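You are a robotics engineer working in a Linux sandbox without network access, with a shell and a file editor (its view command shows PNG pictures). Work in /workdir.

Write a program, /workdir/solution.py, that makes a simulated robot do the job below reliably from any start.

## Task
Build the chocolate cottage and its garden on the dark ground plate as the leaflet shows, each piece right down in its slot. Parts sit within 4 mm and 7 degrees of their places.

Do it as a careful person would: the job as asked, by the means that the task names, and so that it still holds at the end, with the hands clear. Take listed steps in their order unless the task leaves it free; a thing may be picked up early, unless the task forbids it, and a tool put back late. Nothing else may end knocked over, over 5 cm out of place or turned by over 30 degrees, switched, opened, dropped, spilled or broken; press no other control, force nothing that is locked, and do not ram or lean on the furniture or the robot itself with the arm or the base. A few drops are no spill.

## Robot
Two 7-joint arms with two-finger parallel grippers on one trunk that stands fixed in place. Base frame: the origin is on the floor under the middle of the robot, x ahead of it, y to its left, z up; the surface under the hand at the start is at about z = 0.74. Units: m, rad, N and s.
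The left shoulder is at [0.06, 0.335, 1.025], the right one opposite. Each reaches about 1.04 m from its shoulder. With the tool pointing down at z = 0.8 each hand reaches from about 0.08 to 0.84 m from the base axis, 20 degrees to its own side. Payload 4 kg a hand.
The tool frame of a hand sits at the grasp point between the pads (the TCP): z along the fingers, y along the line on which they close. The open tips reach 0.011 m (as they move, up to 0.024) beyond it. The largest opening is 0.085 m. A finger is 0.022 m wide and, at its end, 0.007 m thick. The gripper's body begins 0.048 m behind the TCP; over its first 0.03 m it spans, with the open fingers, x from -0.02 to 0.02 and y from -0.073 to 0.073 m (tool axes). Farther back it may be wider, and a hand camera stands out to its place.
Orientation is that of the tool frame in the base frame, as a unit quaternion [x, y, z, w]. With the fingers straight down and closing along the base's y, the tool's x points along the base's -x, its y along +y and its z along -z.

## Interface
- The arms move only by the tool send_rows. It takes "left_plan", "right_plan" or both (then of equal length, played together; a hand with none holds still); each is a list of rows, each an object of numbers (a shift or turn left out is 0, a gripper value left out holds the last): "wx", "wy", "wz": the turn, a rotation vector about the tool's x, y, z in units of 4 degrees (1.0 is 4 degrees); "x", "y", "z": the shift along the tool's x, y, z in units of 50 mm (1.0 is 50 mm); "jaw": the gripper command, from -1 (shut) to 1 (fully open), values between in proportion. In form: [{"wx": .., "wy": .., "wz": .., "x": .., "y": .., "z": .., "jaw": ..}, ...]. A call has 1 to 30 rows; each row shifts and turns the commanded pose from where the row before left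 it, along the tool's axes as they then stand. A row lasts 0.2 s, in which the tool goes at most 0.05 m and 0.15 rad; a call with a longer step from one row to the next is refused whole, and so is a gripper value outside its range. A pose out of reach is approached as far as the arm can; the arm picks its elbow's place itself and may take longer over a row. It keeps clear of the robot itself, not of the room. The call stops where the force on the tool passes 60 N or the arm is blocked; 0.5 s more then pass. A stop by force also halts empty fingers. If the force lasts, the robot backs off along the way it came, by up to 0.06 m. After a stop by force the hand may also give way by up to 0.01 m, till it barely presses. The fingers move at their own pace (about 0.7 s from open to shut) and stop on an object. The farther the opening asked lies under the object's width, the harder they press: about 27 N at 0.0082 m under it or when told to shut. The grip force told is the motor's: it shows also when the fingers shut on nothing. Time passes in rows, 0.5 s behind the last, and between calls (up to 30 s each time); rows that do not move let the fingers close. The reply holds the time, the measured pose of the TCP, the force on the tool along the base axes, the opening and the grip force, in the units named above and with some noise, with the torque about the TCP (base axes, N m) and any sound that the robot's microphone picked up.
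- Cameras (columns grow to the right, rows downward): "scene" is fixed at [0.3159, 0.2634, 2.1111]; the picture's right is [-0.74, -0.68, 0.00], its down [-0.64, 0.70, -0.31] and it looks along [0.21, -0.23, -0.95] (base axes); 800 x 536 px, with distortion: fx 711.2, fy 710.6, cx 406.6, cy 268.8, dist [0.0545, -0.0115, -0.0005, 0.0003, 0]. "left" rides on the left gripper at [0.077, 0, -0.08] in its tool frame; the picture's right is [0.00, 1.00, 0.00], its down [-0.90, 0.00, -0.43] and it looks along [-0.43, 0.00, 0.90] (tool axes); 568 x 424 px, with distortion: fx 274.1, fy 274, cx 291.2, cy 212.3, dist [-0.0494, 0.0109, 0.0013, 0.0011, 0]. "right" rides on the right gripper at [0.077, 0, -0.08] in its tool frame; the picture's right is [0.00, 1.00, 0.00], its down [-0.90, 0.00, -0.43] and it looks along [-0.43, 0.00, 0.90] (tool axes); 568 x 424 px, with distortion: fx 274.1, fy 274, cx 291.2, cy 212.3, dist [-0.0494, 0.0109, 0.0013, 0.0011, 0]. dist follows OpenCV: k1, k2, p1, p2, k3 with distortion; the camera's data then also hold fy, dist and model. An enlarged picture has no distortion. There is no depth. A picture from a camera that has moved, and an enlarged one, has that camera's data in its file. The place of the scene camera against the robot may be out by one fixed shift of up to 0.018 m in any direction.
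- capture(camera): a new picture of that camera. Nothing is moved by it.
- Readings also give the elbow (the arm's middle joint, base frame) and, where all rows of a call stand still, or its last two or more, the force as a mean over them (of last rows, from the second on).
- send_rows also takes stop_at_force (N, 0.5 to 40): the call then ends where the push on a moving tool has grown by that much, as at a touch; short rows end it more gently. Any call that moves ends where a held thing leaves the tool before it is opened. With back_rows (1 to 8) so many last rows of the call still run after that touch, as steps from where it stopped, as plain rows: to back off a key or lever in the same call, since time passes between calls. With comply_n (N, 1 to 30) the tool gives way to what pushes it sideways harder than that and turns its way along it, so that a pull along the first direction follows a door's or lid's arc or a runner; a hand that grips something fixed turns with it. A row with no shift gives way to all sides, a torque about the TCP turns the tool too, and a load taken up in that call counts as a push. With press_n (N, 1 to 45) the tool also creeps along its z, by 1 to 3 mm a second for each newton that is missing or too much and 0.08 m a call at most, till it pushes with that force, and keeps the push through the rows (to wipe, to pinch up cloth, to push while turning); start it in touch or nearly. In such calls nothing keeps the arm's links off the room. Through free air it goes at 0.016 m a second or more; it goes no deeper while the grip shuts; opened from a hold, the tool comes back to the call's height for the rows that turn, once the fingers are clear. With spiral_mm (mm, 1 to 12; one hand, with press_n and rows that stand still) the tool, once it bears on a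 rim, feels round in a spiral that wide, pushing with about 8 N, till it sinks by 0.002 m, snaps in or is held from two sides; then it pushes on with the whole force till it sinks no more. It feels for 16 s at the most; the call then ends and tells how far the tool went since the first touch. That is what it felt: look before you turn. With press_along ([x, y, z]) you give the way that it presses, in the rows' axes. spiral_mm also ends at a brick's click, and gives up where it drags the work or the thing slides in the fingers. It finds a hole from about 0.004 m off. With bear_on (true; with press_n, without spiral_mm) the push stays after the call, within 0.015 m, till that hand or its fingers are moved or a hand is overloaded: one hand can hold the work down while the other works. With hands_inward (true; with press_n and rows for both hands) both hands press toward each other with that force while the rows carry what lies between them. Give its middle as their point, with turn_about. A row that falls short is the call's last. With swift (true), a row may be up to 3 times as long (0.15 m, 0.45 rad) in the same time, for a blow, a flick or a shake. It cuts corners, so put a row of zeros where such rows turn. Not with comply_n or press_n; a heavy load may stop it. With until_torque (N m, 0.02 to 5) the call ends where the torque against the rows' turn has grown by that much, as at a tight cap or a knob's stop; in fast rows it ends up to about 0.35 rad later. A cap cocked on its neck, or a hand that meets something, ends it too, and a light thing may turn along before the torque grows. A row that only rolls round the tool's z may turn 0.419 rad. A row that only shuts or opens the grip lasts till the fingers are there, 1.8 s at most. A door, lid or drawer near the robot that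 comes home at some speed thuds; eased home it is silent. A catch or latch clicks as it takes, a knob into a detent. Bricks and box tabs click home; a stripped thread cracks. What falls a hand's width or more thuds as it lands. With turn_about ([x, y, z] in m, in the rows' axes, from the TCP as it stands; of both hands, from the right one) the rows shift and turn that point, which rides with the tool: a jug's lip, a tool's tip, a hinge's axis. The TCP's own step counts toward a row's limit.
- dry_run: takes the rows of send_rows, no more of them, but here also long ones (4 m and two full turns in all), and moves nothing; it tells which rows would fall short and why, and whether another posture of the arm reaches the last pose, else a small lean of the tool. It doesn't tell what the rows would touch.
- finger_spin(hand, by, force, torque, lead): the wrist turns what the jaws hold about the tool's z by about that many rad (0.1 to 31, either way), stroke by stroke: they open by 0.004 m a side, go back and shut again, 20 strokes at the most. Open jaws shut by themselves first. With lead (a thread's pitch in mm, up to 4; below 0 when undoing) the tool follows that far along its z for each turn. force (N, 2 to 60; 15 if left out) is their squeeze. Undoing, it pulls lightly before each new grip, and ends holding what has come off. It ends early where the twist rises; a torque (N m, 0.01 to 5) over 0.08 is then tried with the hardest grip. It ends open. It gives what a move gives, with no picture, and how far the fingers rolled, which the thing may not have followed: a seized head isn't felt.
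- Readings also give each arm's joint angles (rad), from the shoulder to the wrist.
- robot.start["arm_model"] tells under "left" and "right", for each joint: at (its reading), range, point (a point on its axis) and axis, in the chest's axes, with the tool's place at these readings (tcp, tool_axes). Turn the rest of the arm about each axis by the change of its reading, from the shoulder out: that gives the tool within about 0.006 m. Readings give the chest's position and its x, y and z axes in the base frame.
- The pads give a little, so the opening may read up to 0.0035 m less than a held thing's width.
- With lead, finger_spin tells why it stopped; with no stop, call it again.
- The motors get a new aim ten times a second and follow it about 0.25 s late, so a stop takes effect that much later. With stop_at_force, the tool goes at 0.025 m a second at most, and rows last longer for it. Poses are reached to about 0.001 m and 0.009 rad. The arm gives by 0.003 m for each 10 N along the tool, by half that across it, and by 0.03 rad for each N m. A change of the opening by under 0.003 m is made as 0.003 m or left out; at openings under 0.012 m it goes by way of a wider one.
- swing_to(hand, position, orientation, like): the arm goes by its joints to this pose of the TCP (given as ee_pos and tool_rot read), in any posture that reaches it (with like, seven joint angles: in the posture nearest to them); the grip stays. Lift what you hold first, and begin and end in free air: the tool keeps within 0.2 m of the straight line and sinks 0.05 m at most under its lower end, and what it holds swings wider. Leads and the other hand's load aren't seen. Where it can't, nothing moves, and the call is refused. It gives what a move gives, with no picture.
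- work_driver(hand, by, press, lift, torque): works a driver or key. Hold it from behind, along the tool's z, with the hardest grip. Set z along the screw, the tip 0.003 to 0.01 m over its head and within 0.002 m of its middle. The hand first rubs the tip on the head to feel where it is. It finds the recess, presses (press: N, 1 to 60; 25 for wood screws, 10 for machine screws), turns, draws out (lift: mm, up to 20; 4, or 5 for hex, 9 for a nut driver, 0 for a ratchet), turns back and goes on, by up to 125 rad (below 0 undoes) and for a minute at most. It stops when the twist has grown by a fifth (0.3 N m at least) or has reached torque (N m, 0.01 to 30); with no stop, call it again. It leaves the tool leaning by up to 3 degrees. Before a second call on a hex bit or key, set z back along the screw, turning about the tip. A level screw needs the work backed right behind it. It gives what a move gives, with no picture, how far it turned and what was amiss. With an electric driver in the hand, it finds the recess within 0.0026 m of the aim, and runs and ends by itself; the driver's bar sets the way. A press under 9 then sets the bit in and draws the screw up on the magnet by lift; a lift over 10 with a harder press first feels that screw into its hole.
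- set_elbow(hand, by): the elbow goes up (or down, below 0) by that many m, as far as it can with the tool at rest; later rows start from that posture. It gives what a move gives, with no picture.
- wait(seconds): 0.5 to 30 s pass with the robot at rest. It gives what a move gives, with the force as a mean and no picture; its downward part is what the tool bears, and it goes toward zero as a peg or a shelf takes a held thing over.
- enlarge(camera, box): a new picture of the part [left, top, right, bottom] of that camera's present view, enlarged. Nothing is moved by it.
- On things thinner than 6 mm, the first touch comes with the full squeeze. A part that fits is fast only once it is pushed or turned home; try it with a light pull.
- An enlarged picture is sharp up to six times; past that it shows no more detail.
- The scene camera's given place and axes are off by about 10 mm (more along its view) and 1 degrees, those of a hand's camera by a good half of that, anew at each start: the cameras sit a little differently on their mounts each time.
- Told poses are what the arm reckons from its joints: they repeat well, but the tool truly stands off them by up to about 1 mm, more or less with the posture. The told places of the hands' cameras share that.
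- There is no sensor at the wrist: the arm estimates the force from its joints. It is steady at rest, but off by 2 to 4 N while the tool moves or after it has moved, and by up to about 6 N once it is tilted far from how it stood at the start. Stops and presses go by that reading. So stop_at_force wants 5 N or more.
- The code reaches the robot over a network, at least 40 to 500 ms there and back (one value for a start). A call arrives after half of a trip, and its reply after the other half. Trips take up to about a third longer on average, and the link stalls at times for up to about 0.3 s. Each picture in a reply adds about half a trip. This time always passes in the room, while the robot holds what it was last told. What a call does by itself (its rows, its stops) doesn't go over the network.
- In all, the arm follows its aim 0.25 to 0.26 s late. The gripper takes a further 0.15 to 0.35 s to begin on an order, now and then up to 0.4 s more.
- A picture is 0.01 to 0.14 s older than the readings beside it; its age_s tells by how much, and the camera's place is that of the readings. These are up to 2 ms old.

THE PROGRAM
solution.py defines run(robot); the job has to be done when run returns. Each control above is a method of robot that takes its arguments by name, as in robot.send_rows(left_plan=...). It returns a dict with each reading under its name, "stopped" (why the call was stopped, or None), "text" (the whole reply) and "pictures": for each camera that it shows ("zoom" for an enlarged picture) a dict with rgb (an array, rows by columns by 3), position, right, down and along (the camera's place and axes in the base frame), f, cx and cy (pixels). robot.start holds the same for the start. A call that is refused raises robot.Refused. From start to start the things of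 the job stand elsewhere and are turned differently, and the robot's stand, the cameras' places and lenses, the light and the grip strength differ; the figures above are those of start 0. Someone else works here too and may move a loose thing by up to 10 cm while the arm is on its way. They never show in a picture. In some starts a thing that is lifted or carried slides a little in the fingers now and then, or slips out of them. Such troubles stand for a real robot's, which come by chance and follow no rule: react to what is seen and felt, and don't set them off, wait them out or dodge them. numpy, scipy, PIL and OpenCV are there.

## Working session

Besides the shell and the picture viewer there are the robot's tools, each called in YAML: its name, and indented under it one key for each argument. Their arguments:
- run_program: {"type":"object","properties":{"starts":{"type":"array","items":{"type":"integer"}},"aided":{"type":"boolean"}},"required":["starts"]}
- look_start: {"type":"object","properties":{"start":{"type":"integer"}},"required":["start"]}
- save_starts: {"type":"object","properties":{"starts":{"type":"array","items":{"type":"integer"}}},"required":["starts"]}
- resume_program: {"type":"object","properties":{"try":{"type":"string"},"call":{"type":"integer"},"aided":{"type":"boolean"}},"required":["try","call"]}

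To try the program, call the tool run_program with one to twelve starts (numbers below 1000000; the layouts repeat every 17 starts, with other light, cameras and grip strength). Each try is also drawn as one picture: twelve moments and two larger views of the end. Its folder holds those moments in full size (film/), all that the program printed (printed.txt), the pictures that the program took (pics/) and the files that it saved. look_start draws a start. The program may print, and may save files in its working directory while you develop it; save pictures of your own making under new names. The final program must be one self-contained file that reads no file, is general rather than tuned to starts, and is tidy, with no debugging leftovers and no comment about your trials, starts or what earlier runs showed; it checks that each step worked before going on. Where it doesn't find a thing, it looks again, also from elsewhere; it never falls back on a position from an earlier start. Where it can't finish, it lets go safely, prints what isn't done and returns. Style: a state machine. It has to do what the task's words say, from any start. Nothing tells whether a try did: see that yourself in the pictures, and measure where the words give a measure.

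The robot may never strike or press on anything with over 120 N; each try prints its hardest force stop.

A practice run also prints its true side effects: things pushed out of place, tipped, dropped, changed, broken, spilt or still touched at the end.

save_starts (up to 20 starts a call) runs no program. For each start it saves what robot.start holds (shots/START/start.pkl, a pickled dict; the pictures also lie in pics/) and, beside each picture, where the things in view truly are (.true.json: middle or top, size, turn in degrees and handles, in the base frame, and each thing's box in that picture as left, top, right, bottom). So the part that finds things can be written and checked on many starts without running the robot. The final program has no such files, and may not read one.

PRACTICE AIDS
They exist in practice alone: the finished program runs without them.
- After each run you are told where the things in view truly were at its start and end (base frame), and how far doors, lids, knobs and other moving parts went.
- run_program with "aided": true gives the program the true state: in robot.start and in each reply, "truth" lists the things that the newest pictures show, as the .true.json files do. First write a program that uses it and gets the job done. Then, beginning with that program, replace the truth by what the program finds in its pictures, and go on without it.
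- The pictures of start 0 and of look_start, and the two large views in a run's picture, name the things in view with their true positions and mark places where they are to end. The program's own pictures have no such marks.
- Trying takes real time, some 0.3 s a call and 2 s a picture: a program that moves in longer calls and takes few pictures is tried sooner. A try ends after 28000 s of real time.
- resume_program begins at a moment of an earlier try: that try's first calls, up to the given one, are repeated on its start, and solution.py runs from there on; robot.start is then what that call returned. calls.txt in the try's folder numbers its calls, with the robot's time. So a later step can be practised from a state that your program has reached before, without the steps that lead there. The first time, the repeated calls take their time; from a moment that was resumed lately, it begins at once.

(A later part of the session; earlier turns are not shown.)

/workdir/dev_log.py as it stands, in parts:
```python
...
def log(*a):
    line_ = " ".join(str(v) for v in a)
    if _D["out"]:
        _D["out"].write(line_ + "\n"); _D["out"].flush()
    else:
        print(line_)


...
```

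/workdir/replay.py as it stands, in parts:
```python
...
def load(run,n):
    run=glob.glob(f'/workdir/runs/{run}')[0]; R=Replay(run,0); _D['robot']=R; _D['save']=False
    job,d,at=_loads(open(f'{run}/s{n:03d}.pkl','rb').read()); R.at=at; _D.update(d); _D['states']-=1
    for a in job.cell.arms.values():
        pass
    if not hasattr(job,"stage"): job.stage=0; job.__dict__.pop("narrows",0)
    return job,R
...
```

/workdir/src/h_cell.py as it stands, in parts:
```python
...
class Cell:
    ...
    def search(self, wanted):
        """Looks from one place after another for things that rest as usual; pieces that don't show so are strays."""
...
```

View /workdir/v/a.png

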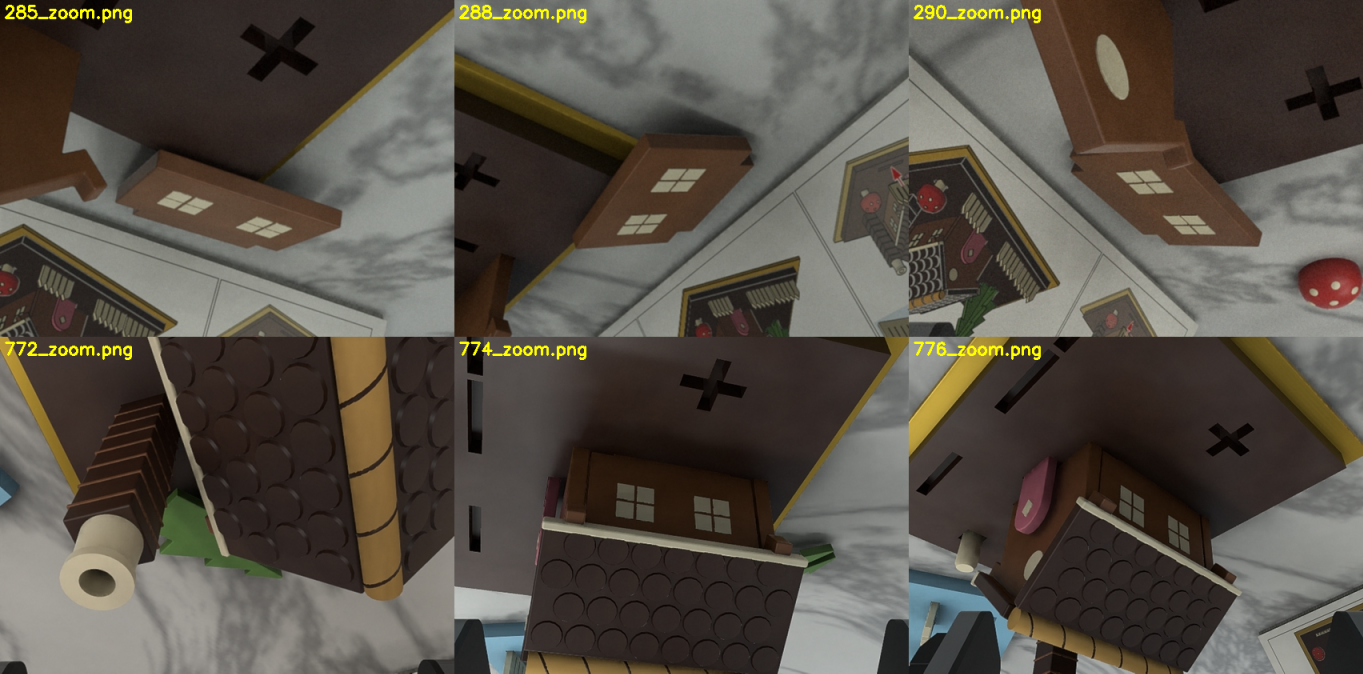

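```bash
cd /workdir; cat > /tmp/t51.py <<'E'
import re,glob,sys,collections
rows=[]
for f in sorted(glob.glob('/workdir/runs/0*/log.txt')):
    run=f.split('/')[-2]
    if run[:3] not in sys.argv[1:]: continue
    st=None; cur=None
    for l in open(f):
        m=re.match(r'== (\d+) (\w+) \[(.*)\]',l)
        if m:
            st=m[2]
            if st=='PICK': cur=dict(run=run,n=int(m[1]),name=m[3],F=[],slip=None,t0=None); rows.append(cur)
            continue
        m=re.search(r' (send_|swing) ([lr]) n(\d+) (jaw)?.* open ([\d.]+) ([\d.]+) t (\d+)(.*)',l)
        if m and cur is not None and st in('PICK','CARRY','HAND_OVER','ALIGN','INSERT'):
            if 'left the tool' in m[8]: cur['slip']=(st,m[1],len(cur['F']))
            elif float(m[6])>1 and not cur['slip']: cur['F'].append((st[0],m[2],float(m[5]),float(m[6])))
for r in rows:
    if not r['F']: continue
    p=[x for x in r['F'] if x[0]=='P']; 
    if not p: continue
    r['f']=p[-1][3]; r['w']=p[-1][2]
B=collections.defaultdict(lambda:[0,0])
for r in rows:
    if 'f' in r:
        k=('thin' if r['w']<10 else 'thick', '<3' if r['f']<3 else '<8' if r['f']<8 else '<16' if r['f']<16 else '>16'); B[k][0]+=1; B[k][1]+=bool(r['slip'])
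        if r['slip']: print(r['run'],r['n'],r['name'],r['w'],r['f'],r['slip'])
for k in sorted(B): print(k,B[k])
for run in sorted({r['run'] for r in rows if r['run'][:3]=='026'}):
    print(run,' '.join(f"{r['w']:.0f}:{r['f']:.0f}{'!' if r['slip'] else ''}" for r in rows if r['run']==run and 'f' in r))
E
python3 /tmp/t51.py 016 017 018 023 026
```

```text
016_start2 64 left roof 57.3 17.3 ('CARRY', 'swing', 9)
016_start6 31 left wall 7.9 26.6 ('PICK', 'send_', 2)
016_start8 56 right roof 57.2 26.9 ('PICK', 'send_', 2)
016_start8 103 lower tree half 4.0 1.7 ('PICK', 'send_', 2)
018_start25 152 right fence 6.0 22.6 ('PICK', 'send_', 2)
018_start26 64 right roof 57.2 17.7 ('CARRY', 'swing', 3)
018_start26 79 left roof 57.6 17.8 ('PICK', 'send_', 2)
018_start29 34 left wall 8.2 35.9 ('CARRY', 'swing', 4)
018_start29 156 right fence 5.9 34.4 ('CARRY', 'swing', 3)
023_start48 20 right wall 8.1 18.7 ('PICK', 'send_', 2)
023_start48 111 left roof 57.2 19.6 ('PICK', 'send_', 2)
026_start51 35 left wall 8.0 5.2 ('CARRY', 'swing', 7)
026_start56 4 back gable 8.0 3.5 ('PICK', 'send_', 3)
026_start56 119 lower tree half 6.0 4.6 ('CARRY', 'swing', 4)
026_start56 126 lower tree half 5.2 22.8 ('HAND_OVER', 'swing', 4)
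('thick', '<16') [63, 0]
('thick', '<3') [84, 0]
('thick', '<8') [1, 0]
('thick', '>16') [143, 5]
('thin', '<16') [10, 0]
('thin', '<3') [8, 1]
('thin', '<8') [30, 3]
('thin', '>16') [183, 6]
026_start49 8:7 8:5 8:6 8:22 20:15 26:14 58:15 58:15 18:2 11:1 13:15 5:29 36:1 6:6 46:14 6:4 6:7
026_start50 8:5 75:22 8:7 8:8 20:14 26:27 58:14 57:14 58:14 18:2 11:1 13:24 4:33 36:1 6:7 46:13 6:34 6:7
026_start51 8:35 8:7 8:6 8:5!
026_start52 8:33 8:32 8:7 8:32 20:17 26:24 57:16 57:16 57:16 17:2 10:2 12:24 6:9 36:2 6:8 45:23 6:42 45:24
026_start53 8:6 8:5 8:21 8:21 20:16 26:13 57:17 57:16 18:2 10:2 11:17 5:26 36:1 5:27 46:15 6:28 6:6
026_start54 8:6 8:8 8:6 8:32 20:24 26:20 57:25 57:26 57:26 18:2 10:1 12:18 6:9 35:1 6:7 46:19 6:42 6:9
026_start55 8:3 8:15 8:4 8:4 20:19 26:19 57:19 57:19 17:1 10:2 13:20 6:4 36:1 6:4 46:19 6:3 6:18
026_start56 8:4! 75:23 75:24 8:3 8:18 20:13 26:24 58:14 57:24 18:1 10:2 12:24 6:5! 5:23!
```

```bash
cd /workdir; cat > /tmp/t52.py <<'E'
import re,glob,sys,pickle
for f in sorted(glob.glob(f'/workdir/runs/{sys.argv[1]}/log.txt')):
    run=f.split('/')[-2]; st=None; out=[]; line=''
    for l in open(f):
        m=re.match(r'== (\d+) (\w+) \[(.*)\]',l)
        if m:
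            if line: out.append(line); line=''
            st=m[2]; name=m[3]; n=m[1]; continue
        m=re.search(r' (\d+) (send_|swing) ([lr]) n(\d+) jaw.* open ([\d.]+) ([\d.]+) t (\d+)(.*)',l)
        if m and st in('PICK','HAND_OVER') and float(m[5])<10: line=(line or f'{n} {st[0]} {name[:12]:12s}')+f' | {m[1]}{m[3]} {m[5]}:{m[6]} t{m[7]}'
    print('#',run); print('\n'.join(out))
E
python3 /tmp/t52.py '026_start5[0-25]'; grep -n "" runs/026_start51/calls.txt | sed -n 250,270p | cut -c1-250
```

```text
# 026_start50
4 P back gable   | 47l 7.9:4.4 t137 | 51l 7.9:4.7 t146
5 H back gable   | 69r 7.9:3.5 t172 | 73r 7.9:35.7 t178
21 P right wall   | 148l 7.9:6.7 t316 | 152l 7.9:7.2 t326
35 P left wall    | 210l 7.9:7.7 t407 | 214l 7.9:7.1 t416
109 P lower tree h | 582r 4.3:33.0 t1083
125 P upper tree h | 675r 5.5:7.6 t1257
145 P left fence   | 753r 6.0:34.1 t1404 | 757r 6.0:34.4 t1408
153 P right fence  | 794r 6.0:6.3 t1475 | 798r 6.0:6.1 t1484
# 026_start51
4 P back gable   | 48l 8.0:25.8 t130 | 52l 8.0:25.4 t134
5 H back gable   | 70l 8.0:12.4 t161 | 71r 8.0:26.7 t162 | 76r 8.0:26.6 t168
13 P front gable  | 111l 8.0:7.4 t222 | 115l 8.0:6.8 t232
21 P right wall   | 150l 8.0:6.3 t291 | 154l 8.0:6.6 t300
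35 P left wall    | 223l 8.0:5.0 t402 | 227l 8.0:5.6 t411
# 026_start52
4 P back gable   | 53l 8.1:33.2 t131 | 57l 8.1:33.3 t135
12 P front gable  | 92l 8.1:31.6 t192 | 96l 8.1:31.0 t196
20 P right wall   | 135l 8.1:6.9 t269 | 139l 8.1:6.5 t278
34 P left wall    | 195l 8.1:31.4 t379 | 199l 8.1:31.2 t384
92 P wafer roll   | 487r 9.9:1.5 t890
108 P lower tree h | 566r 5.7:9.1 t1049
109 H lower tree h | 589l 3.9:40.5 t1088
125 P upper tree h | 675r 5.7:8.3 t1256
145 P left fence   | 756r 6.0:41.9 t1408 | 760r 6.0:42.3 t1413
# 026_start55
4 P back gable   | 47l 8.0:3.8 t126 | 51l 8.0:3.6 t135
5 H back gable   | 68r 8.0:15.4 t159 | 73r 8.0:14.4 t165
13 P front gable  | 111l 8.0:14.6 t220 | 115l 8.0:14.5 t224
21 P right wall   | 148l 8.0:3.9 t278 | 152l 8.0:4.0 t287
35 P left wall    | 212l 8.0:3.8 t380 | 216l 8.0:3.8 t389
112 P lower tree h | 610r 6.1:3.9 t1054 | 614r 6.1:3.7 t1063
128 P upper tree h | 703r 6.1:3.2 t1224 | 707r 6.1:4.0 t1232
148 P left fence   | 794r 6.1:3.8 t1375 | 798r 6.1:3.6 t1384
156 P right fence  | 835r 6.1:18.8 t1439 | 839r 6.1:18.4 t1443
250:250 485.1 s enlarge
251:251 489.1 s swing_to
252:252 489.2 s enlarge
253:253 501.0 s send_rows
254:254 511.4 s swing_to
255:255 511.6 s enlarge
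256:256 521.1 s swing_to
257:257 521.3 s enlarge
```

```bash
cd /workdir; python3 - <<'E'
import pickle
for run,cs in (('026_start55',(47,48,49,50,51,52)),('026_start50',(69,72,73,74))):
    R=[r for r in pickle.load(open(f'runs/{run}/replies.pkl','rb')) if not isinstance(r[1],str)]
    for c in cs:
        ctl,r=R[c-1]; t=[l for l in r['text'].splitlines() if not l.startswith(('left_','right_','chest')) or 'open' in l or 'grip' in l]
        print(run,c,ctl,' ; '.join(t)[:420])
E
python3 /tmp/t52.py '02[45]*'; cat old/src_020/e_rig.py | sed -n '/def pinch/,/def grip/p'; cat old/src_018/e_rig.py | sed -n '/def pinch/,/def note_grip/p'
```

```text
026_start55 47 send_rows time_s: 126.2 ; left_opening: 0.008 ; left_gripper_force: 3.8 ; right_opening: 0.0851 ; right_gripper_force: 0.1 ; left joints allow a turn about the tool's z of: [1.745, -5.411]
026_start55 48 wait time_s: 127.2 ; left_opening: 0.008 ; left_gripper_force: 3.5 ; right_opening: 0.0851 ; right_gripper_force: 0.0
026_start55 49 wait time_s: 128.3 ; left_opening: 0.008 ; left_gripper_force: 3.5 ; right_opening: 0.0851 ; right_gripper_force: 0.2
026_start55 50 wait time_s: 129.4 ; left_opening: 0.008 ; left_gripper_force: 3.7 ; right_opening: 0.0851 ; right_gripper_force: 0.1
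026_start55 51 send_rows time_s: 135.0 ; left_opening: 0.008 ; left_gripper_force: 3.6 ; right_opening: 0.0851 ; right_gripper_force: 0.0 ; left joints allow a turn about the tool's z of: [1.745, -5.411]
026_start55 52 send_rows time_s: 136.4 ; left_opening: 0.008 ; left_gripper_force: 3.1 ; right_opening: 0.0851 ; right_gripper_force: 0.0 ; left joints allow a turn about the tool's z of: [1.745, -5.411]
026_start50 69 send_rows time_s: 172.5 ; left_opening: 0.0079 ; left_gripper_force: 4.3 ; right_opening: 0.0079 ; right_gripper_force: 3.5 ; right joints allow a turn about the tool's z of: [4.887, -2.269]
026_start50 72 wait time_s: 176.2 ; left_opening: 0.0079 ; left_gripper_force: 4.8 ; right_opening: 0.0079 ; right_gripper_force: 3.3
026_start50 73 send_rows time_s: 177.5 ; left_opening: 0.0079 ; left_gripper_force: 4.5 ; right_opening: 0.0079 ; right_gripper_force: 35.7 ; right joints allow a turn about the tool's z of: [4.887, -2.269]
026_start50 74 send_rows time_s: 178.6 ; left_opening: 0.0197 ; left_gripper_force: 0.0 ; right_opening: 0.0079 ; right_gripper_force: 36.0 ; left joints allow a turn about the tool's z of: [2.269, -4.887]
# 024_start41
4 P back gable   | 47l 8.2:5.6 t133 | 49l 8.2:32.3 t136 | 51l 8.2:30.8 t139 | 54l 8.2:36.9 t144 | 56l 8.2:36.6 t147 | 59l 8.2:7.7 t151 | 62l 8.2:2.9 t155 | 64l 8.2:21.4 t159 | 67l 8.2:44.0 t163 | 69l 8.2:12.9 t166 | 72l 8.2:43.4 t171 | 74l 8.2:15.3 t174 | 77l 8.2:4.5 t178 | 79l 8.2:32.3 t181 | 81l 8.2:0.4 t185 | 84l 8.2:36.8 t189 | 86l 8.2:37.3 t192 | 89l 8.2:7.3 t196 | 92l 8.2:2.6 t201 | 94l 8.2:31.1 t204 | 97l 8.2:43.6 t208 | 99l 8.2:7.2 t212 | 102l 8.2:44.1 t217 | 104l 8.2:15.7 t220 | 107l 8.2:36.5 t224
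12 P lower tree h | 145r 6.1:4.5 t288 | 147r 4.4:40.6 t291 | 152r 4.4:40.5 t299 | 154r 4.4:14.5 t302 | 157r 4.4:6.5 t307 | 160r 6.1:0.0 t312 | 162r 8.2:0.1 t315 | 165r 4.4:40.0 t319 | 167r 4.4:10.2 t322 | 170r 4.4:40.3 t327 | 172r 4.4:19.0 t330 | 175r 6.1:0.1 t335 | 177r 4.4:40.0 t339 | 179r 4.4:4.4 t342 | 182r 4.4:40.5 t347 | 184r 4.4:14.9 t350 | 187r 4.4:6.6 t359 | 190r 6.1:0.1 t363 | 195r 4.4:40.2 t371 | 197r 4.4:10.4 t374 | 200r 4.4:41.2 t379 | 202r 4.4:18.5 t382 | 205r 4.4:40.6 t387
# 025_start41
4 P middle fence | 45r 6.1:7.7 t128 | 48r 6.1:8.2 t132 | 51r 6.1:42.3 t137 | 54r 6.1:42.3 t142 | 57r 6.1:7.5 t146 | 60r 6.1:7.9 t151 | 63r 6.1:41.9 t155 | 66r 6.1:42.4 t160 | 69r 6.1:7.6 t164 | 72r 6.1:8.4 t169 | 75r 6.1:41.1 t173 | 78r 6.1:42.6 t178 | 81r 6.1:7.9 t182 | 84r 6.1:8.5 t187 | 87r 6.1:41.5 t191 | 90r 6.1:42.4 t196 | 92r 6.1:42.0 t198
12 P lower tree h | 128r 5.4:6.0 t258 | 131r 5.4:8.0 t262 | 134r 5.4:7.7 t267 | 137r 5.4:8.0 t272 | 140r 5.4:7.6 t276
# 025_start46
4 P middle fence | 54r 6.0:2.9 t134 | 57r 6.0:4.9 t138 | 60r 6.0:4.9 t142 | 63r 6.0:25.7 t147 | 66r 6.0:4.9 t151 | 69r 6.0:4.8 t155 | 72r 6.0:4.7 t159 | 75r 6.0:25.5 t163 | 78r 6.0:4.8 t167 | 81r 6.0:4.7 t172 | 84r 6.0:4.2 t175 | 87r 6.0:25.8 t180 | 90r 6.0:4.6 t184 | 93r 6.0:4.6 t187 | 96r 6.0:5.2 t191 | 99r 6.0:25.6 t195 | 101r 6.0:25.0 t198
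12 P lower tree h | 137r 6.0:2.7 t253 | 140r 5.5:4.9 t257 | 143r 5.5:4.8 t261 | 146r 5.5:4.4 t265 | 149r 5.5:4.7 t268
```

```bash
cd /workdir; tail -32 runs/025_start41/solution.py; tail -30 runs/024_start41/solution.py | head -26; grep -n -A22 "def pinch(self" old/src_023/e_rig.py;  grep -n -A22 "def pinch(self\|def grip(self" old/src_018/e_rig.py | head -50; cat runs/025_start41/printed.txt | cut -c1-200
```

```text
for _s in State:
    if _s is not State.DONE: _wrap(_s)


def run(robot):
    _D["robot"], _D["out"] = robot, open("log.txt", "w")
    if RESUME:
        job, d, _ = _loads(base64.b64decode(RESUME)); _D.update(calls=d["calls"], states=d["states"] - 1)
        if "left_ee_pos" in robot.start: job.cell.rig.reading = robot.start
    else:
        job = Job(robot); job.steps = _STEPS; job.step = _STEPS[0]
    _D['job'] = job
    try:
        job.run()
    except Exception:
        log(traceback.format_exc()); print(traceback.format_exc()[-900:])
    print("END t", _D["t"], "calls", _D["calls"], "pics", _D["pics"], "cpu", round(time.process_time()))


_STEPS[:] = [_STEPS[14], _STEPS[11]]
def _exp_pinch(self, kind, width):
    w = width / MM; out = []
    for s in ([1.4, 1.7, 2.0, 2.3] * 4 if kind is FENCE else [1.4, 1.4, 1.7, 1.7, 1.4]):
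        self.set_jaws(width + 12 * MM)
        self.set_jaws(width - s * MM); f0 = self.read("gripper_force")
        f = self.rig.call("wait", seconds=0.7)[f"{self.hand}_gripper_force"]
        out.append(f"{w - s:.1f}: {self.opening / MM:.1f} {f0:.0f}/{f:.0f}N")
    print(kind.name[:5], " | ".join(out))
Arm.pinch = _exp_pinch
_t = Arm.tighten
Arm.tighten = lambda self: _t(self) if self.load and self.load.kind is FENCE else None
STOP_AT = lambda job: job.tries > 4 or job.state is State.INSPECT

def run(robot):
    _D["robot"], _D["out"] = robot, open("log.txt", "w")
    if RESUME:
        job, d, _ = _loads(base64.b64decode(RESUME)); _D.update(calls=d["calls"], states=d["states"] - 1)
        if "left_ee_pos" in robot.start: job.cell.rig.reading = robot.start
    else:
        job = Job(robot); job.steps = _STEPS; job.step = _STEPS[0]
    _D['job'] = job
    try:
        job.run()
    except Exception:
        log(traceback.format_exc()); print(traceback.format_exc()[-900:])
    print("END t", _D["t"], "calls", _D["calls"], "pics", _D["pics"], "cpu", round(time.process_time()))


_STEPS[:] = [_STEPS[0], _STEPS[11]]
def _exp_pinch(self, kind, width):
    w = width / MM
    for seq in [(1, 4, 1), (6, 2.5), (1.8,), (0.5, 3.6), (w, 2), (w, 3)] * 2:
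        self.set_jaws(width + 7 * MM); out = []
        for s in seq:
            self.set_jaws(width - s * MM); f0 = self.read("gripper_force")
            f = self.rig.call("wait", seconds=0.7)[f"{self.hand}_gripper_force"]
            out.append(f"ask {w - s:.1f}: {self.opening / MM:.1f} {f0:.0f}/{f:.0f}N")
        print(kind.name[:5], " | ".join(out))
162:    def pinch(self, kind, width):
163-        """Shuts the jaws on a piece, anew till the force suits it."""
164-        for count in range(len(kind.squeezes) or 3):
165-            if count:
166-                self.set_jaws(width + 2 * RELEASE_GAP)
167-            self.set_jaws(width - (kind.squeezes[count] * MM if kind.soft else self.squeeze))
168-            force = self.pressure()
169-            if force > GENTLE_GRIP if kind.soft else abs(force - FIRM_GRIP) < GRIP_PLAY or not self.holds(kind):
170-                return
171-            if not kind.soft:
172-                self.squeeze = float(np.clip(self.squeeze * FIRM_GRIP / max(force, 1), 2.5 * MM, 9 * MM))
173-
174-    def grip(self, piece, way):
175-        self.pinch(piece.kind, way.width)
176-        if not self.holds(piece.kind) or self.opening > way.width + 2.5 * MM:
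177-            found = self.opening
178-            self.set_jaws(way.width + 2 * PICK_GAP)
179-            raise Setback(f"the jaws closed to {found / MM:.1f} mm on the {piece.kind.name}")
180-        piece.put(self.station.pose @ inv(way.grip), self.station)
181-        self.load, self.width, self.slips = piece, way.width, SLIPS[1:]
182-        self.note_grip()
183-
184-    def note_grip(self):
161:    def grip(self, piece, way):
162-        for count, squeeze in enumerate(piece.kind.squeezes):
163-            if count:
164-                self.set_jaws(way.width + 2 * RELEASE_GAP)
165-            self.set_jaws(way.width - squeeze * MM)
166-            if piece.kind.soft and self.pressure() > GENTLE_GRIP:
167-                break
168-        if not self.holds(piece.kind) or self.opening > way.width + 2.5 * MM:
169-            found = self.opening
170-            self.set_jaws(way.width + 2 * PICK_GAP)
171-            raise Setback(f"the jaws closed to {found / MM:.1f} mm on the {piece.kind.name}")
172-        piece.put(self.station.pose @ inv(way.grip), self.station)
173-        self.load, self.width, self.slips = piece, way.width, SLIPS[1:]
174-        self.note_grip()
175-
176-    def note_grip(self):
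177-        """Takes the load's present place as the one from which it may slide, and turn about the pads."""
178-        self.load.free(np.zeros(6), inv(self.load.local) @ pad_middle(self.width))
179-
180-    def let_go(self, gap_):
181-        self.load = None
182-        self.set_jaws(self.width + 2 * gap_)
183-
fence 4.6: 6.1 8/8N | 4.3: 6.1 8/8N | 4.0: 6.1 42/42N | 3.7: 6.1 42/42N | 4.6: 6.1 8/8N | 4.3: 6.1 8/7N | 4.0: 6.1 42/42N | 3.7: 6.1 42/42N | 4.6: 6.1 8/8N | 4.3: 6.1 8/8N | 4.0: 6.1 41/42N | 3.7: 6.1
The middle fence is in its place.
lower 4.6: 5.4 6/6N | 4.6: 5.4 8/7N | 4.3: 5.4 8/8N | 4.3: 5.4 8/8N | 4.6: 5.4 8/7N
The lower tree half is in its place.
END t 315.0 calls 167 pics 43 cpu 18
```

```bash
cd /workdir; cat dev_drop.py; ls -lt /tmp/*.txt /tmp/*.out 2>/dev/null | head -20; cat dev_inject.py; tail -30 runs/022*/solution.py | head -60; cat runs/02[12]*/printed.txt | cut -c1-200
```

```text
"""dev_drop.py seed count: simulates drops of my own models along straight carries; saves cases (layout, step, pose)"""
import sys,pickle,os
A=sys.argv[1:]; sys.argv=['x']
exec(open('/workdir/dev_plan2.py').read().split("if __name__=='__main__':")[0])
import mujoco
def state_at(s,k):
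    job=fresh(s); cell=job.cell
    for st in job.steps[:k]:
        piece=min([x for x in cell.things if x.kind is st.kind and x.parent is not cell.plate],key=lambda x:x.middle[0])
        piece.put(cell.plate.pose@st.seat,cell.plate)
    job.step=job.steps[k]
    piece=min([x for x in cell.things if x.kind is job.step.kind and x.parent is not cell.plate],key=lambda x:x.middle[0])
    return job,piece
def simulate(cell,piece,T,v,w):
    assets=[];geoms=[]
    def mesh(P):
        n=f'm{len(assets)}'; assets.append(f'<mesh name="{n}" vertex="{" ".join("%.5f"%x for x in P.ravel())}"/>'); return n
    for t in cell.things:
        if t is not piece and np.linalg.norm(t.middle-T[:3,3])<0.45:
            geoms+=[f'<geom type="mesh" mesh="{mesh(apply(t.pose,s.points))}"/>' for s in t.shape.bulk]
    own=''.join(f'<geom type="mesh" mesh="{mesh(s.points)}" density="1200"/>' for s in piece.shape.bulk)
    ex=cell.plate.middle[0]-0.22; q=Rotation.from_matrix(T[:3,:3]).as_quat()[[3,0,1,2]]
    xml=f'''<mujoco><option timestep="0.001" cone="elliptic"><flag multiccd="enable"/></option><default><geom condim="6" friction="0.6 0.002 0.0002" solref="0.005 1"/></default><asset>{"".join(assets)}</asset><worldbody>
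    <geom type="box" size="0.4 0.6 0.02" pos="{ex+0.4} 0 0.72"/><geom type="box" size="0.01 0.2 0.2" pos="{cell.plate.middle[0]+0.19} 0 0.9"/>{"".join(geoms)}
    <body pos="{" ".join(map(str,T[:3,3]))}" quat="{" ".join(map(str,q))}"><freejoint/>{own}</body></worldbody></mujoco>'''
    m=mujoco.MjModel.from_xml_string(xml); d=mujoco.MjData(m); d.qvel[:3]=v; d.qvel[3:]=w
    mujoco.mj_step(m,d,2500)
    return pose(Rotation.from_quat(d.qpos[[4,5,6,3]]).as_matrix(),d.qpos[:3].copy())
if __name__=='__main__':
    rng=np.random.default_rng(int(A[0])); cases=[]
    for n in range(int(A[1])):
        s,k=int(rng.integers(17)),n%17; job,piece=state_at(s,k); cell=job.cell; seat=piece.kind.nearest(job.seat,piece.pose)
        def rise(part,root,least):
            around=[t for t in cell.things if t is not piece and np.linalg.norm(t.middle-part[:3,3])<0.14]+[root]
            return max(least,max(t.corners[:,2].max() for t in around)+0.02-apply(part,piece.shape.corners)[:,2].min())
        a,b=raised(piece.pose,rise(piece.pose,piece.chain[0],0.07)),raised(seat,rise(seat,cell.plate,0.04))
        if rng.random()<0.4: where='lift'; T=blend(raised(piece.pose,0.03),a,rng.random()); v=Z*0.1
        else:
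            where='way'; T=blend(a,b,rng.random()); T=raised(T,max(0,0.88-apply(T,piece.shape.corners)[:,2].min())); v=unit(b[:3,3]-a[:3,3])*0.12
        T=T@shift(piece.shape.middle)@twist(np.r_[0,0,0,rng.normal(0,0.1,3)])@shift(-piece.shape.middle)
        E=simulate(cell,piece,T,v+rng.normal(0,0.02,3),rng.normal(0,1.5,3)); cases.append((s,k,where,T,E))
        m0,m1=apply(T,piece.shape.middle),apply(E,piece.shape.middle)
        print(s,job.step.name,where,'from',m0*1000,'moved %.0f'%(np.linalg.norm((m1-m0)[:2])*1000),'z %.0f'%(m1[2]*1000-740),'tilt %.0f'%np.degrees(np.arccos(E[2,2])),flush=True)
    pickle.dump(cases,open(f'/tmp/drops{A[0]}.pkl','wb'))
-rw-r--r-- 1 agent agent   981 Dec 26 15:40 /tmp/b.txt
-rw-r--r-- 1 agent agent   891 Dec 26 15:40 /tmp/a.txt
-rw-r--r-- 1 agent agent  1138 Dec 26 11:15 /tmp/after.txt
-rw-r--r-- 1 agent agent  1002 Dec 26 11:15 /tmp/before.txt
-rw-r--r-- 1 agent agent  1648 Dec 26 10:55 /tmp/h2.txt
-rw-r--r-- 1 agent agent  1742 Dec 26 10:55 /tmp/h1.txt
-rw-r--r-- 1 agent agent 15013 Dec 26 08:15 /tmp/drop2.txt
-rw-r--r-- 1 agent agent  1553 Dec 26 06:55 /tmp/p1.txt
-rw-r--r-- 1 agent agent  2168 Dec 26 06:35 /tmp/id1.txt
-rw-r--r-- 1 agent agent  1660 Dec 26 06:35 /tmp/id2.txt
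-rw-r--r-- 1 agent agent 15430 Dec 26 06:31 /tmp/plan1.txt
-rw-r--r-- 1 agent agent 11776 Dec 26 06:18 /tmp/drops1.txt
-rw-r--r-- 1 agent agent   760 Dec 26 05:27 /tmp/p2.txt
-rw-r--r-- 1 agent agent  4333 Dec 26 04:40 /tmp/plan.txt
-rw-r--r-- 1 agent agent  4699 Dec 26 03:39 /tmp/o.txt
-rw-r--r-- 1 agent agent  8420 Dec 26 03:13 /tmp/p0.txt
# ---- development trailer: lets pieces fall on purpose, to practise the recovery
INJECT = dict(share=0.4, steps=None, done=set(), due=None, rng=None)
_grip, _move = Arm.grip, Arm.move
def _inj_grip(self, piece, way):
    INJECT["due"] = None
    _grip(self, piece, way)
    rng = INJECT["rng"] = INJECT["rng"] or np.random.default_rng(int(abs(self.rig.robot.start["pictures"]["left"]["f"]) * 1e4) if "left" in self.rig.robot.start.get("pictures", {}) else 1)
    name = _D["job"].step.name
    if name not in INJECT["done"] and (name in INJECT["steps"] if INJECT["steps"] else rng.random() < INJECT["share"]):
        INJECT["due"] = int(rng.integers(1, 6))
    INJECT["done"].add(name)
def _inj_move(self, control, **a):
    r = _move(self, control, **a)
    rows = a.get(self.hand + "_plan", [{}])
    if self.load and INJECT["due"] and "jaw" not in rows[0] and _D["job"].state in (State.PICK, State.CARRY, State.HAND_OVER, State.SET_DOWN):
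        INJECT["due"] -= 1
        if not INJECT["due"]:
            log("  INJECT", _pose_text(self.load))
            way = INJECT["rng"].normal(0, 0.12, 3) * (1, 1, 0) * (self.load.corners[:, 2].min() > 0.8) + Z * 0.1
            x, y, z = map(float, self.tool[:3, :3].T @ way)
            self.rig.call("send_rows", **{self.hand + "_plan": [dict(x=x, y=y, z=z, jaw=min(1, 2 * (self.width + 0.008) / FULL_OPENING - 1))] * 4})
            self.rig.call("wait", seconds=1)
            self.asked = -1; held, self.load = self.load, None
            self.set_jaws(FULL_OPENING); self.go(raised(self.tool, 0.05)); self.load = held; self.stand_at(self.tool)
            raise Setback(f"the {held.kind.name} was let fall")
    return r
Arm.grip, Arm.move = _inj_grip, _inj_move
    if mode == "press":
        down = (arm.tool[:3, :3].T @ -Z).tolist()
        p0 = arm.tool; arm.follow(line(arm.tool, shift(way) @ arm.tool, 3 * MM) + [shift(way) @ arm.tool] * 2, press_n=force, press_along=down); log(arm.rig.reading["text"][:300]); print("  tool went", (arm.tool - p0)[:3, 3] * 1000, arm.read("force"))
    else:
        arm.follow(line(arm.tool, shift(way) @ arm.tool, 3 * MM))
    log("    after dz", (arm.tool[2, 3] - tool[2, 3]) / MM, arm.read("force"), arm.rig.reading["text"][:0])
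    arm.go(raised(arm.tool, 0.06), pace=5 * MM)
    after = _truth(arm, piece)
    if before and after:
        d = np.array(after["centre"]) - before["centre"]
        log("  DRAG", piece.kind.name, "tilt", tilt, mode, force, "asked", way * 1000, "went", d * 1000, "turn", after["yaw"] - before["yaw"])
        print("DRAG", piece.kind.name, "tilt", tilt, mode, force, "asked", way * 1000, "went", d * 1000, "turn", round(after["yaw"] - before["yaw"], 1))
        piece.put(shift(d) @ shift(piece.middle) @ turn(Z, after["yaw"] - before["yaw"]) @ shift(-piece.middle) @ piece.pose)
def _exp(self):
    cell = self.cell
    roof = min((t for t in cell.things if t.kind is ROOF), key=lambda t: t.middle[0])
    # onto the plate
    arm = cell.arms["left" if roof.middle[1] > 0 else "right"]; arm.set_jaws(FULL_OPENING)
    for heading in range(0, 360, 30):
        goal = cell.plate.pose @ shift((-0.03, -0.02, 0)) @ ROOF.resting(0, heading, PLATE_TOP * MM)
        P = Planner(cell, roof, cell.plate.pose @ self.steps[6].seat, 1.2 * MM)
        plan = cheapest(P.direct(*s, goal) for s in P.starts(roof.pose))
        if plan: break
    plan.relayed = True; self.plan = plan
    self.locate(); self.pick(); self.set_down()
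    for tilt, way, force, mode in [(0, X * 0.03, 5, "press"), (0, -X * 0.03, 8, "press"), (30, Y * 0.03, 6, "press"), (30, -Y * 0.03, 5, "plain"), (40, X * 0.03, 6, "press"), (40, -X * 0.03, 6, "press"), (20, -X * 0.15, 6, "press"), (10, X * 0.02, 6, "press"), (10, -Y * 0.03, 6, "press")]:
        try: _drag(self, roof, tilt, way, force, mode)
        except Setback as e: log("EXP", e); print(e)
    return State.DONE
Job.choose = _exp
DRAG roof tilt 0 press 5 asked [20.  0.  0.] went [9. 0. 0.] turn 1.0
^^^^^^^^^^^^^^^^^^^
  File "solution.py", line 1892, in travel
    if self.reach(arm, goal, posture, low=low) or self.park(other) and self.reach(arm, goal, posture, low=low):
       ~~~~~~~~~~^^^^^^^^^^^^^^^^^^^^^^^^^^^^^
  File "solution.py", line 1867, in reach
    if hems_in or not self.router(arm).arms_are_apart(posture, [goal], apart):
                      ~~~~~~~~~~~~~~~~~~~~~~~~~~~~~~~^^^^^^^^^^^^^^^^^^^^^^^^
  File "solution.py", line 1698, in arms_are_apart
    return (distances(self.model.bones(postures), self.other, 0.08).min() > 0.07
                      ~~~~~~~~~~~~~~~~^^^^^^^^^^
  File "solution.py", line 654, in bones
    joints = self.forward(q)[1][:, [1, 3, 5]]
             ~~~~~~~~~~~~^^^
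  File "solution.py", line 590, in forward
    q = np.atleast_2d(q) - self.at
        ~~~~~~~~~~~~~~~~~^~~~~~~~~
TypeError: unsupported operand type(s) for -: 'NoneType' and 'float'

END t 122.6 calls 50 pics 25 cpu 11
  tool went [28.9  0.5 -0.1] [-5.1  0.   5.6]
DRAG roof tilt 0 press 5 asked [30.  0.  0.] went [3. 0. 0.] turn 0.0
  tool went [-26.7   0.3   0. ] [4.8 1.9 7.1]
DRAG roof tilt 0 press 8 asked [-30.  -0.  -0.] went [-25.   0.   0.] turn 0.0
  tool went [ 1.  28.7 -0.1] [-2.  -2.5  6.5]
DRAG roof tilt 30 press 6 asked [ 0. 30.  0.] went [ 1. 14.  0.] turn 0.0
DRAG roof tilt 30 plain 5 asked [ -0. -30.  -0.] went [0. 0. 0.] turn 0.0
  tool went [29.   1.4 -0.2] [-3.8 -1.   6.1]
DRAG roof tilt 40 press 6 asked [30.  0.  0.] went [11.  2.  0.] turn 0.0
  tool went [-27.2  -0.3  -0.4] [ 3.1 -0.4  5.4]
DRAG roof tilt 40 press 6 asked [-30.  -0.  -0.] went [-14.   0.   0.] turn 0.0
  tool went [-150.1   -3.   -39.6] [-0.6 -1.4  5.3]
DRAG roof tilt 20 press 6 asked [-150.   -0.   -0.] went [-1.  2.  0.] turn 2.0
  tool went [18.6  0.8 -0.5] [-5.7 -1.   6.4]
DRAG roof tilt 10 press 6 asked [20.  0.  0.] went [15.  0.  0.] turn 0.0
  tool went [  1.9 -29.8   0.7] [1.  0.9 6.3]
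DRAG roof tilt 10 press 6 asked [ -0. -30.  -0.] went [  0. -15.   0.] turn 1.0
END t 303.7 calls 140 pics 45 cpu 15
```

```bash
cd /workdir; cat src/a_geometry.py | sed -n 1,307p
```

```text
from dataclasses import dataclass
from enum import Enum, auto
from functools import cached_property, lru_cache
from itertools import product

import cv2
import numpy as np
from scipy.ndimage import gaussian_filter, gaussian_filter1d, maximum_filter
from scipy.spatial import ConvexHull
from scipy.spatial.distance import cdist
from scipy.spatial.transform import Rotation

MM = 0.001
DEG = np.pi / 180
X, Y, Z = np.eye(3)
HANDS = ("left", "right")
OTHER = {"left": "right", "right": "left"}
SIDE = {"left": 1.0, "right": -1.0}


# ---------------------------------------------------------------- poses

def pose(rot=np.eye(3), at=(0, 0, 0)):
    T = np.eye(4)
    T[:3, :3], T[:3, 3] = rot, at
    return T


def spin(vector):
    return cv2.Rodrigues(np.asarray(vector, float))[0]


def turn(axis, degrees):
    return pose(spin(axis * degrees * DEG))


def shift(at):
    return pose(at=at)


def twist(v):
    """The pose of a shift v[:3] and a rotation vector v[3:]."""
    return pose(spin(v[3:]), v[:3])


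def untwist(T):
    return np.r_[T[:3, 3], Rotation.from_matrix(T[:3, :3]).as_rotvec()]


def inv(T):
    return np.linalg.inv(T)


def apply(T, points):
    """Many points by one pose, or one point by many poses."""
    return (points @ T[:3, :3].T if T.ndim == 2 else T[:, :3, :3] @ points) + T[..., :3, 3]


def unit(v):
    return v / np.maximum(np.linalg.norm(v, axis=-1, keepdims=True), 1e-12)


def aimed(z, near_x):
    """Axes with z along the first direction and x as near as can be to the second."""
    z = unit(z)
    y = unit(np.cross(z, near_x))
    return np.c_[np.cross(y, z), y, z]


def gap(A, B):
    """Distance and angle between two poses."""
    v = untwist(inv(A) @ B)
    return np.linalg.norm(v[:3]), np.linalg.norm(v[3:])


def blend(A, B, share):
    v = untwist(inv(A) @ B)
    return A @ twist(v * share)


def line(A, B, pace=0.04, turning=0.1):
    """Poses on the straight way from A to B, without A."""
    distance, angle = gap(A, B)
    count = int(max(distance / pace, angle / turning)) + 1
    return [blend(A, B, (k + 1) / count) for k in range(count)]


def raised(T, height):
    return shift(Z * height) @ T


# ---------------------------------------------------------------- solids

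COLOURS = {
    "table": (170, 170, 170), "milk": (94, 64, 47), "dark": (62, 52, 50), "slot": (22, 17, 16),
    "gold": (163, 134, 51), "blue": (124, 167, 191), "cream": (177, 170, 149), "pink": (135, 81, 94),
    "green": (72, 102, 61), "red": (170, 55, 53), "wafer": (170, 136, 81), "black": (26, 27, 27),
    "robot": (170, 172, 175)}
COLOUR_ID = {name: i for i, name in enumerate(COLOURS)}
PALETTE = np.array(list(COLOURS.values()), float)


class Solid:
    """A convex solid of one colour. Only an exact one lends its edges to fits; paint takes no room."""

    def __init__(self, points_mm, colour, exact=True, paint=False):
        self.points = np.array(points_mm, float) * MM
        self.colour, self.exact, self.paint = COLOUR_ID[colour], exact, paint
        self.low, self.high = self.points.min(0), self.points.max(0)
        hull = ConvexHull(self.points)
        same = np.abs(hull.equations[:, None] - hull.equations[None]).max(2) < 1e-6
        first, face = np.unique(same.argmax(1), return_inverse=True)
        self.planes = hull.equations[first]
        self.triangles, self.normals = self.points[hull.simplices], hull.equations[:, :3]
        edges = []
        for i, (corners, beside) in enumerate(zip(hull.simplices, hull.neighbors)):
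            for k, j in enumerate(beside):
                if j > i and face[i] != face[j]:
                    a, b = self.points[np.delete(corners, k)]
                    edges.append([a, b, self.planes[face[i], :3], self.planes[face[j], :3]])
        self.edges = np.array(edges)

    def distance(self, points):
        return (points @ self.planes[:, :3].T + self.planes[:, 3]).max(1)

    def skin(self, step):
        """Points spread over the surface."""
        out = []
        for a, b, c in self.triangles:
            n = int(np.ceil(max(np.linalg.norm([b - a, c - a, c - b], axis=1)) / step))
            i, j = np.nonzero(np.add.outer(np.arange(n + 1), np.arange(n + 1)) <= n)
            out.append(a + np.outer(i / n, b - a) + np.outer(j / n, c - a))
        out = np.vstack(out)
        keep = np.unique(np.round(out / (0.8 * step)), axis=0, return_index=True)[1]
        return np.vstack([self.points, out[keep]])


def box(x, y, z, colour, **kind):
    return Solid(list(product(x, y, z)), colour, **kind)


def plank(outline, half, colour, **kind):
    """An outline in x and z, reaching from -half to half in y."""
    return Solid([(x, y, z) for x, z in outline for y in (-half, half)], colour, **kind)


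def lathe(profile, colour, sides=24, **kind):
    """A profile of (radius, z), turned about z."""
    angles = np.arange(sides) * 2 * np.pi / sides
    return Solid([(r * np.cos(a), r * np.sin(a), z) for r, z in profile for a in angles], colour, **kind)


def both(outline):
    return [outline, [(-x, z) for x, z in outline]]


def whole(half_outline):
    return half_outline + [(-x, z) for x, z in half_outline]


class Shape:
    """A union of convex solids. Its holes take no room, but are not drawn."""

    def __init__(self, solids, holes=()):
        self.solids, self.holes = solids, holes
        self.bulk = [s for s in solids if not s.paint]
        self.corners = np.vstack([s.points for s in solids])
        self.low, self.high = self.corners.min(0), self.corners.max(0)
        self.middle = (self.low + self.high) / 2
        self.frame = np.array(list(product(*zip(self.low, self.high))))
        self.radius = np.linalg.norm(self.corners - self.middle, axis=1).max()
        self.edges = np.vstack([s.edges for s in solids if s.exact] or [np.zeros((0, 4, 3))])

    @cached_property
    def skin(self):
        return np.vstack([s.skin(np.clip(np.linalg.norm(s.high - s.low) / 9, 4 * MM, 14 * MM)) for s in self.bulk])

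    @cached_property
    def speckle(self):
        """Points strewn over the outer surface, more densely on the telling icing, with their normals and colours."""
        rng, triangles = np.random.default_rng(0), np.vstack([s.triangles for s in self.solids])
        normals = np.vstack([s.normals for s in self.solids])
        colours = np.concatenate([[s.colour] * len(s.triangles) for s in self.solids])
        areas = np.linalg.norm(np.cross(triangles[:, 1] - triangles[:, 0], triangles[:, 2] - triangles[:, 0]), axis=1)
        areas[colours == COLOUR_ID["cream"]] *= 3
        chosen = rng.choice(len(areas), 1200, p=areas / areas.sum())
        points = np.einsum("kc,kcx->kx", rng.dirichlet(np.ones(3), len(chosen)), triangles[chosen])
        over = points + 0.01 * MM * normals[chosen]
        outer = np.all([s.distance(over) > 0 for s in self.solids], axis=0)
        return points[outer], normals[chosen][outer], colours[chosen][outer]

    def distance(self, points, limit):
        """For each point, a lower bound of its distance from the shape (below 0 inside), up to the limit."""
        out = np.full(len(points), limit)
        for s in self.bulk:
            near = np.nonzero(((points > s.low - limit) & (points < s.high + limit)).all(1))[0]
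            out[near] = np.minimum(out[near], s.distance(points[near]))
        inside = np.nonzero(out < 0)[0]
        for hole in self.holes if len(inside) else ():
            out[inside] = np.maximum(out[inside], np.minimum(-hole.distance(points[inside]), 0))
        return out

    def cast(self, origin, rays):
        """Depth, colour and normal at which each ray first meets the shape."""
        depth = np.full(len(rays), np.inf)
        colour, normal = np.zeros(len(rays), int), np.zeros((len(rays), 3))
        to_middle = self.middle - origin
        near = np.nonzero(to_middle @ to_middle - (rays @ to_middle) ** 2 < self.radius ** 2)[0]
        for s in self.solids if len(near) else ():
            rate = rays[near] @ s.planes[:, :3].T
            rate[np.abs(rate) < 1e-12] = 1e-12
            t = -(s.planes[:, :3] @ origin + s.planes[:, 3]) / rate
            entries = np.where(rate < 0, t, -np.inf)
            enter, leave = entries.max(1), np.where(rate > 0, t, np.inf).min(1)
            hit = (enter < leave) & (enter > 0) & (enter < depth[near])
            depth[near[hit]], colour[near[hit]] = enter[hit], s.colour
            normal[near[hit]] = s.planes[entries[hit].argmax(1), :3]
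        return depth, colour, normal


class Frame:
    """A pose that may ride on a parent. Once freed, a fit may shift it along and turn it about its pivot's axes."""

    def __init__(self, local, parent=None):
        self.base, self.parent = local, parent
        self.change, self.pivot, self.spread = np.zeros(6), np.eye(4), None

    @property
    def local(self):
        return self.base @ self.pivot @ twist(self.change) @ inv(self.pivot) if self.change.any() else self.base

    @property
    def pose(self):
        return self.local if self.parent is None else self.parent.pose @ self.local

    @property
    def chain(self):
        return [self] if self.parent is None else self.parent.chain + [self]

    def put(self, T, parent=None):
        self.base, self.parent, self.change = (T if parent is None else inv(parent.pose) @ T), parent, np.zeros(6)

    def free(self, spread, pivot=np.eye(4)):
        self.base, self.change, self.pivot = twist(untwist(self.local)), np.zeros(6), pivot
        return self.allow(spread)

    def allow(self, spread):
        """How far it may be from where it was freed, in mm and degrees."""
        self.spread = np.maximum(spread, 0.001) * np.repeat([MM, DEG], 3)
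        return self


class Thing(Frame):
    """A shape at a pose."""

    def __init__(self, shape, local, parent=None, kind=None):
        super().__init__(local, parent)
        self.shape, self.kind = shape, kind

    @property
    def middle(self):
        return apply(self.pose, self.shape.middle)

    @property
    def corners(self):
        return apply(self.pose, self.shape.corners)

    def loosen(self, spread):
        """Frees it along and about the base's axes through its middle."""
        return self.free(spread, inv(self.pose) @ shift(self.middle))


def cast(things, origin, rays):
    """Depth, colour and normal at which each ray first meets one of the things."""
    depth, colour, normal = np.full(len(rays), np.inf), np.zeros(len(rays), int), np.zeros((len(rays), 3))
    for thing in things:
        T = thing.pose
        rot = T[:3, :3]
        d, c, n = thing.shape.cast((origin - T[:3, 3]) @ rot, rays @ rot)
        nearer = d < depth
        depth[nearer], colour[nearer], normal[nearer] = d[nearer], c[nearer], n[nearer] @ rot.T
    return depth, colour, normal


def distances(cloud, things, limit):
    """For each point its distance from the things, up to the limit."""
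    room, (x, y, z) = np.full(len(cloud), limit), np.ascontiguousarray(cloud.T)
    for thing in things:
        T = thing.pose
        frame = apply(T, thing.shape.frame)
        low, high = frame.min(0) - limit, frame.max(0) + limit
        near = np.nonzero((z < high[2]) & (z > low[2]) & (y < high[1]) & (y > low[1]) & (x < high[0]) & (x > low[0]))[0]
        if len(near):
            room[near] = np.minimum(room[near], thing.shape.distance(apply(inv(T), cloud[near]), limit))
    return room


def swept(points, poses):
    """The points at each of the poses."""
    poses = np.reshape(poses, (-1, 4, 4))
    return points @ poses[:, :3, :3].transpose(0, 2, 1) + poses[:, None, :3, 3]


def clearance(points, poses, things, limit):
    """For each pose of the points, their least distance from the things, up to the limit."""
    cloud = swept(points, poses)
    return distances(cloud.reshape(-1, 3), things, limit).reshape(cloud.shape[:2]).min(1)
```

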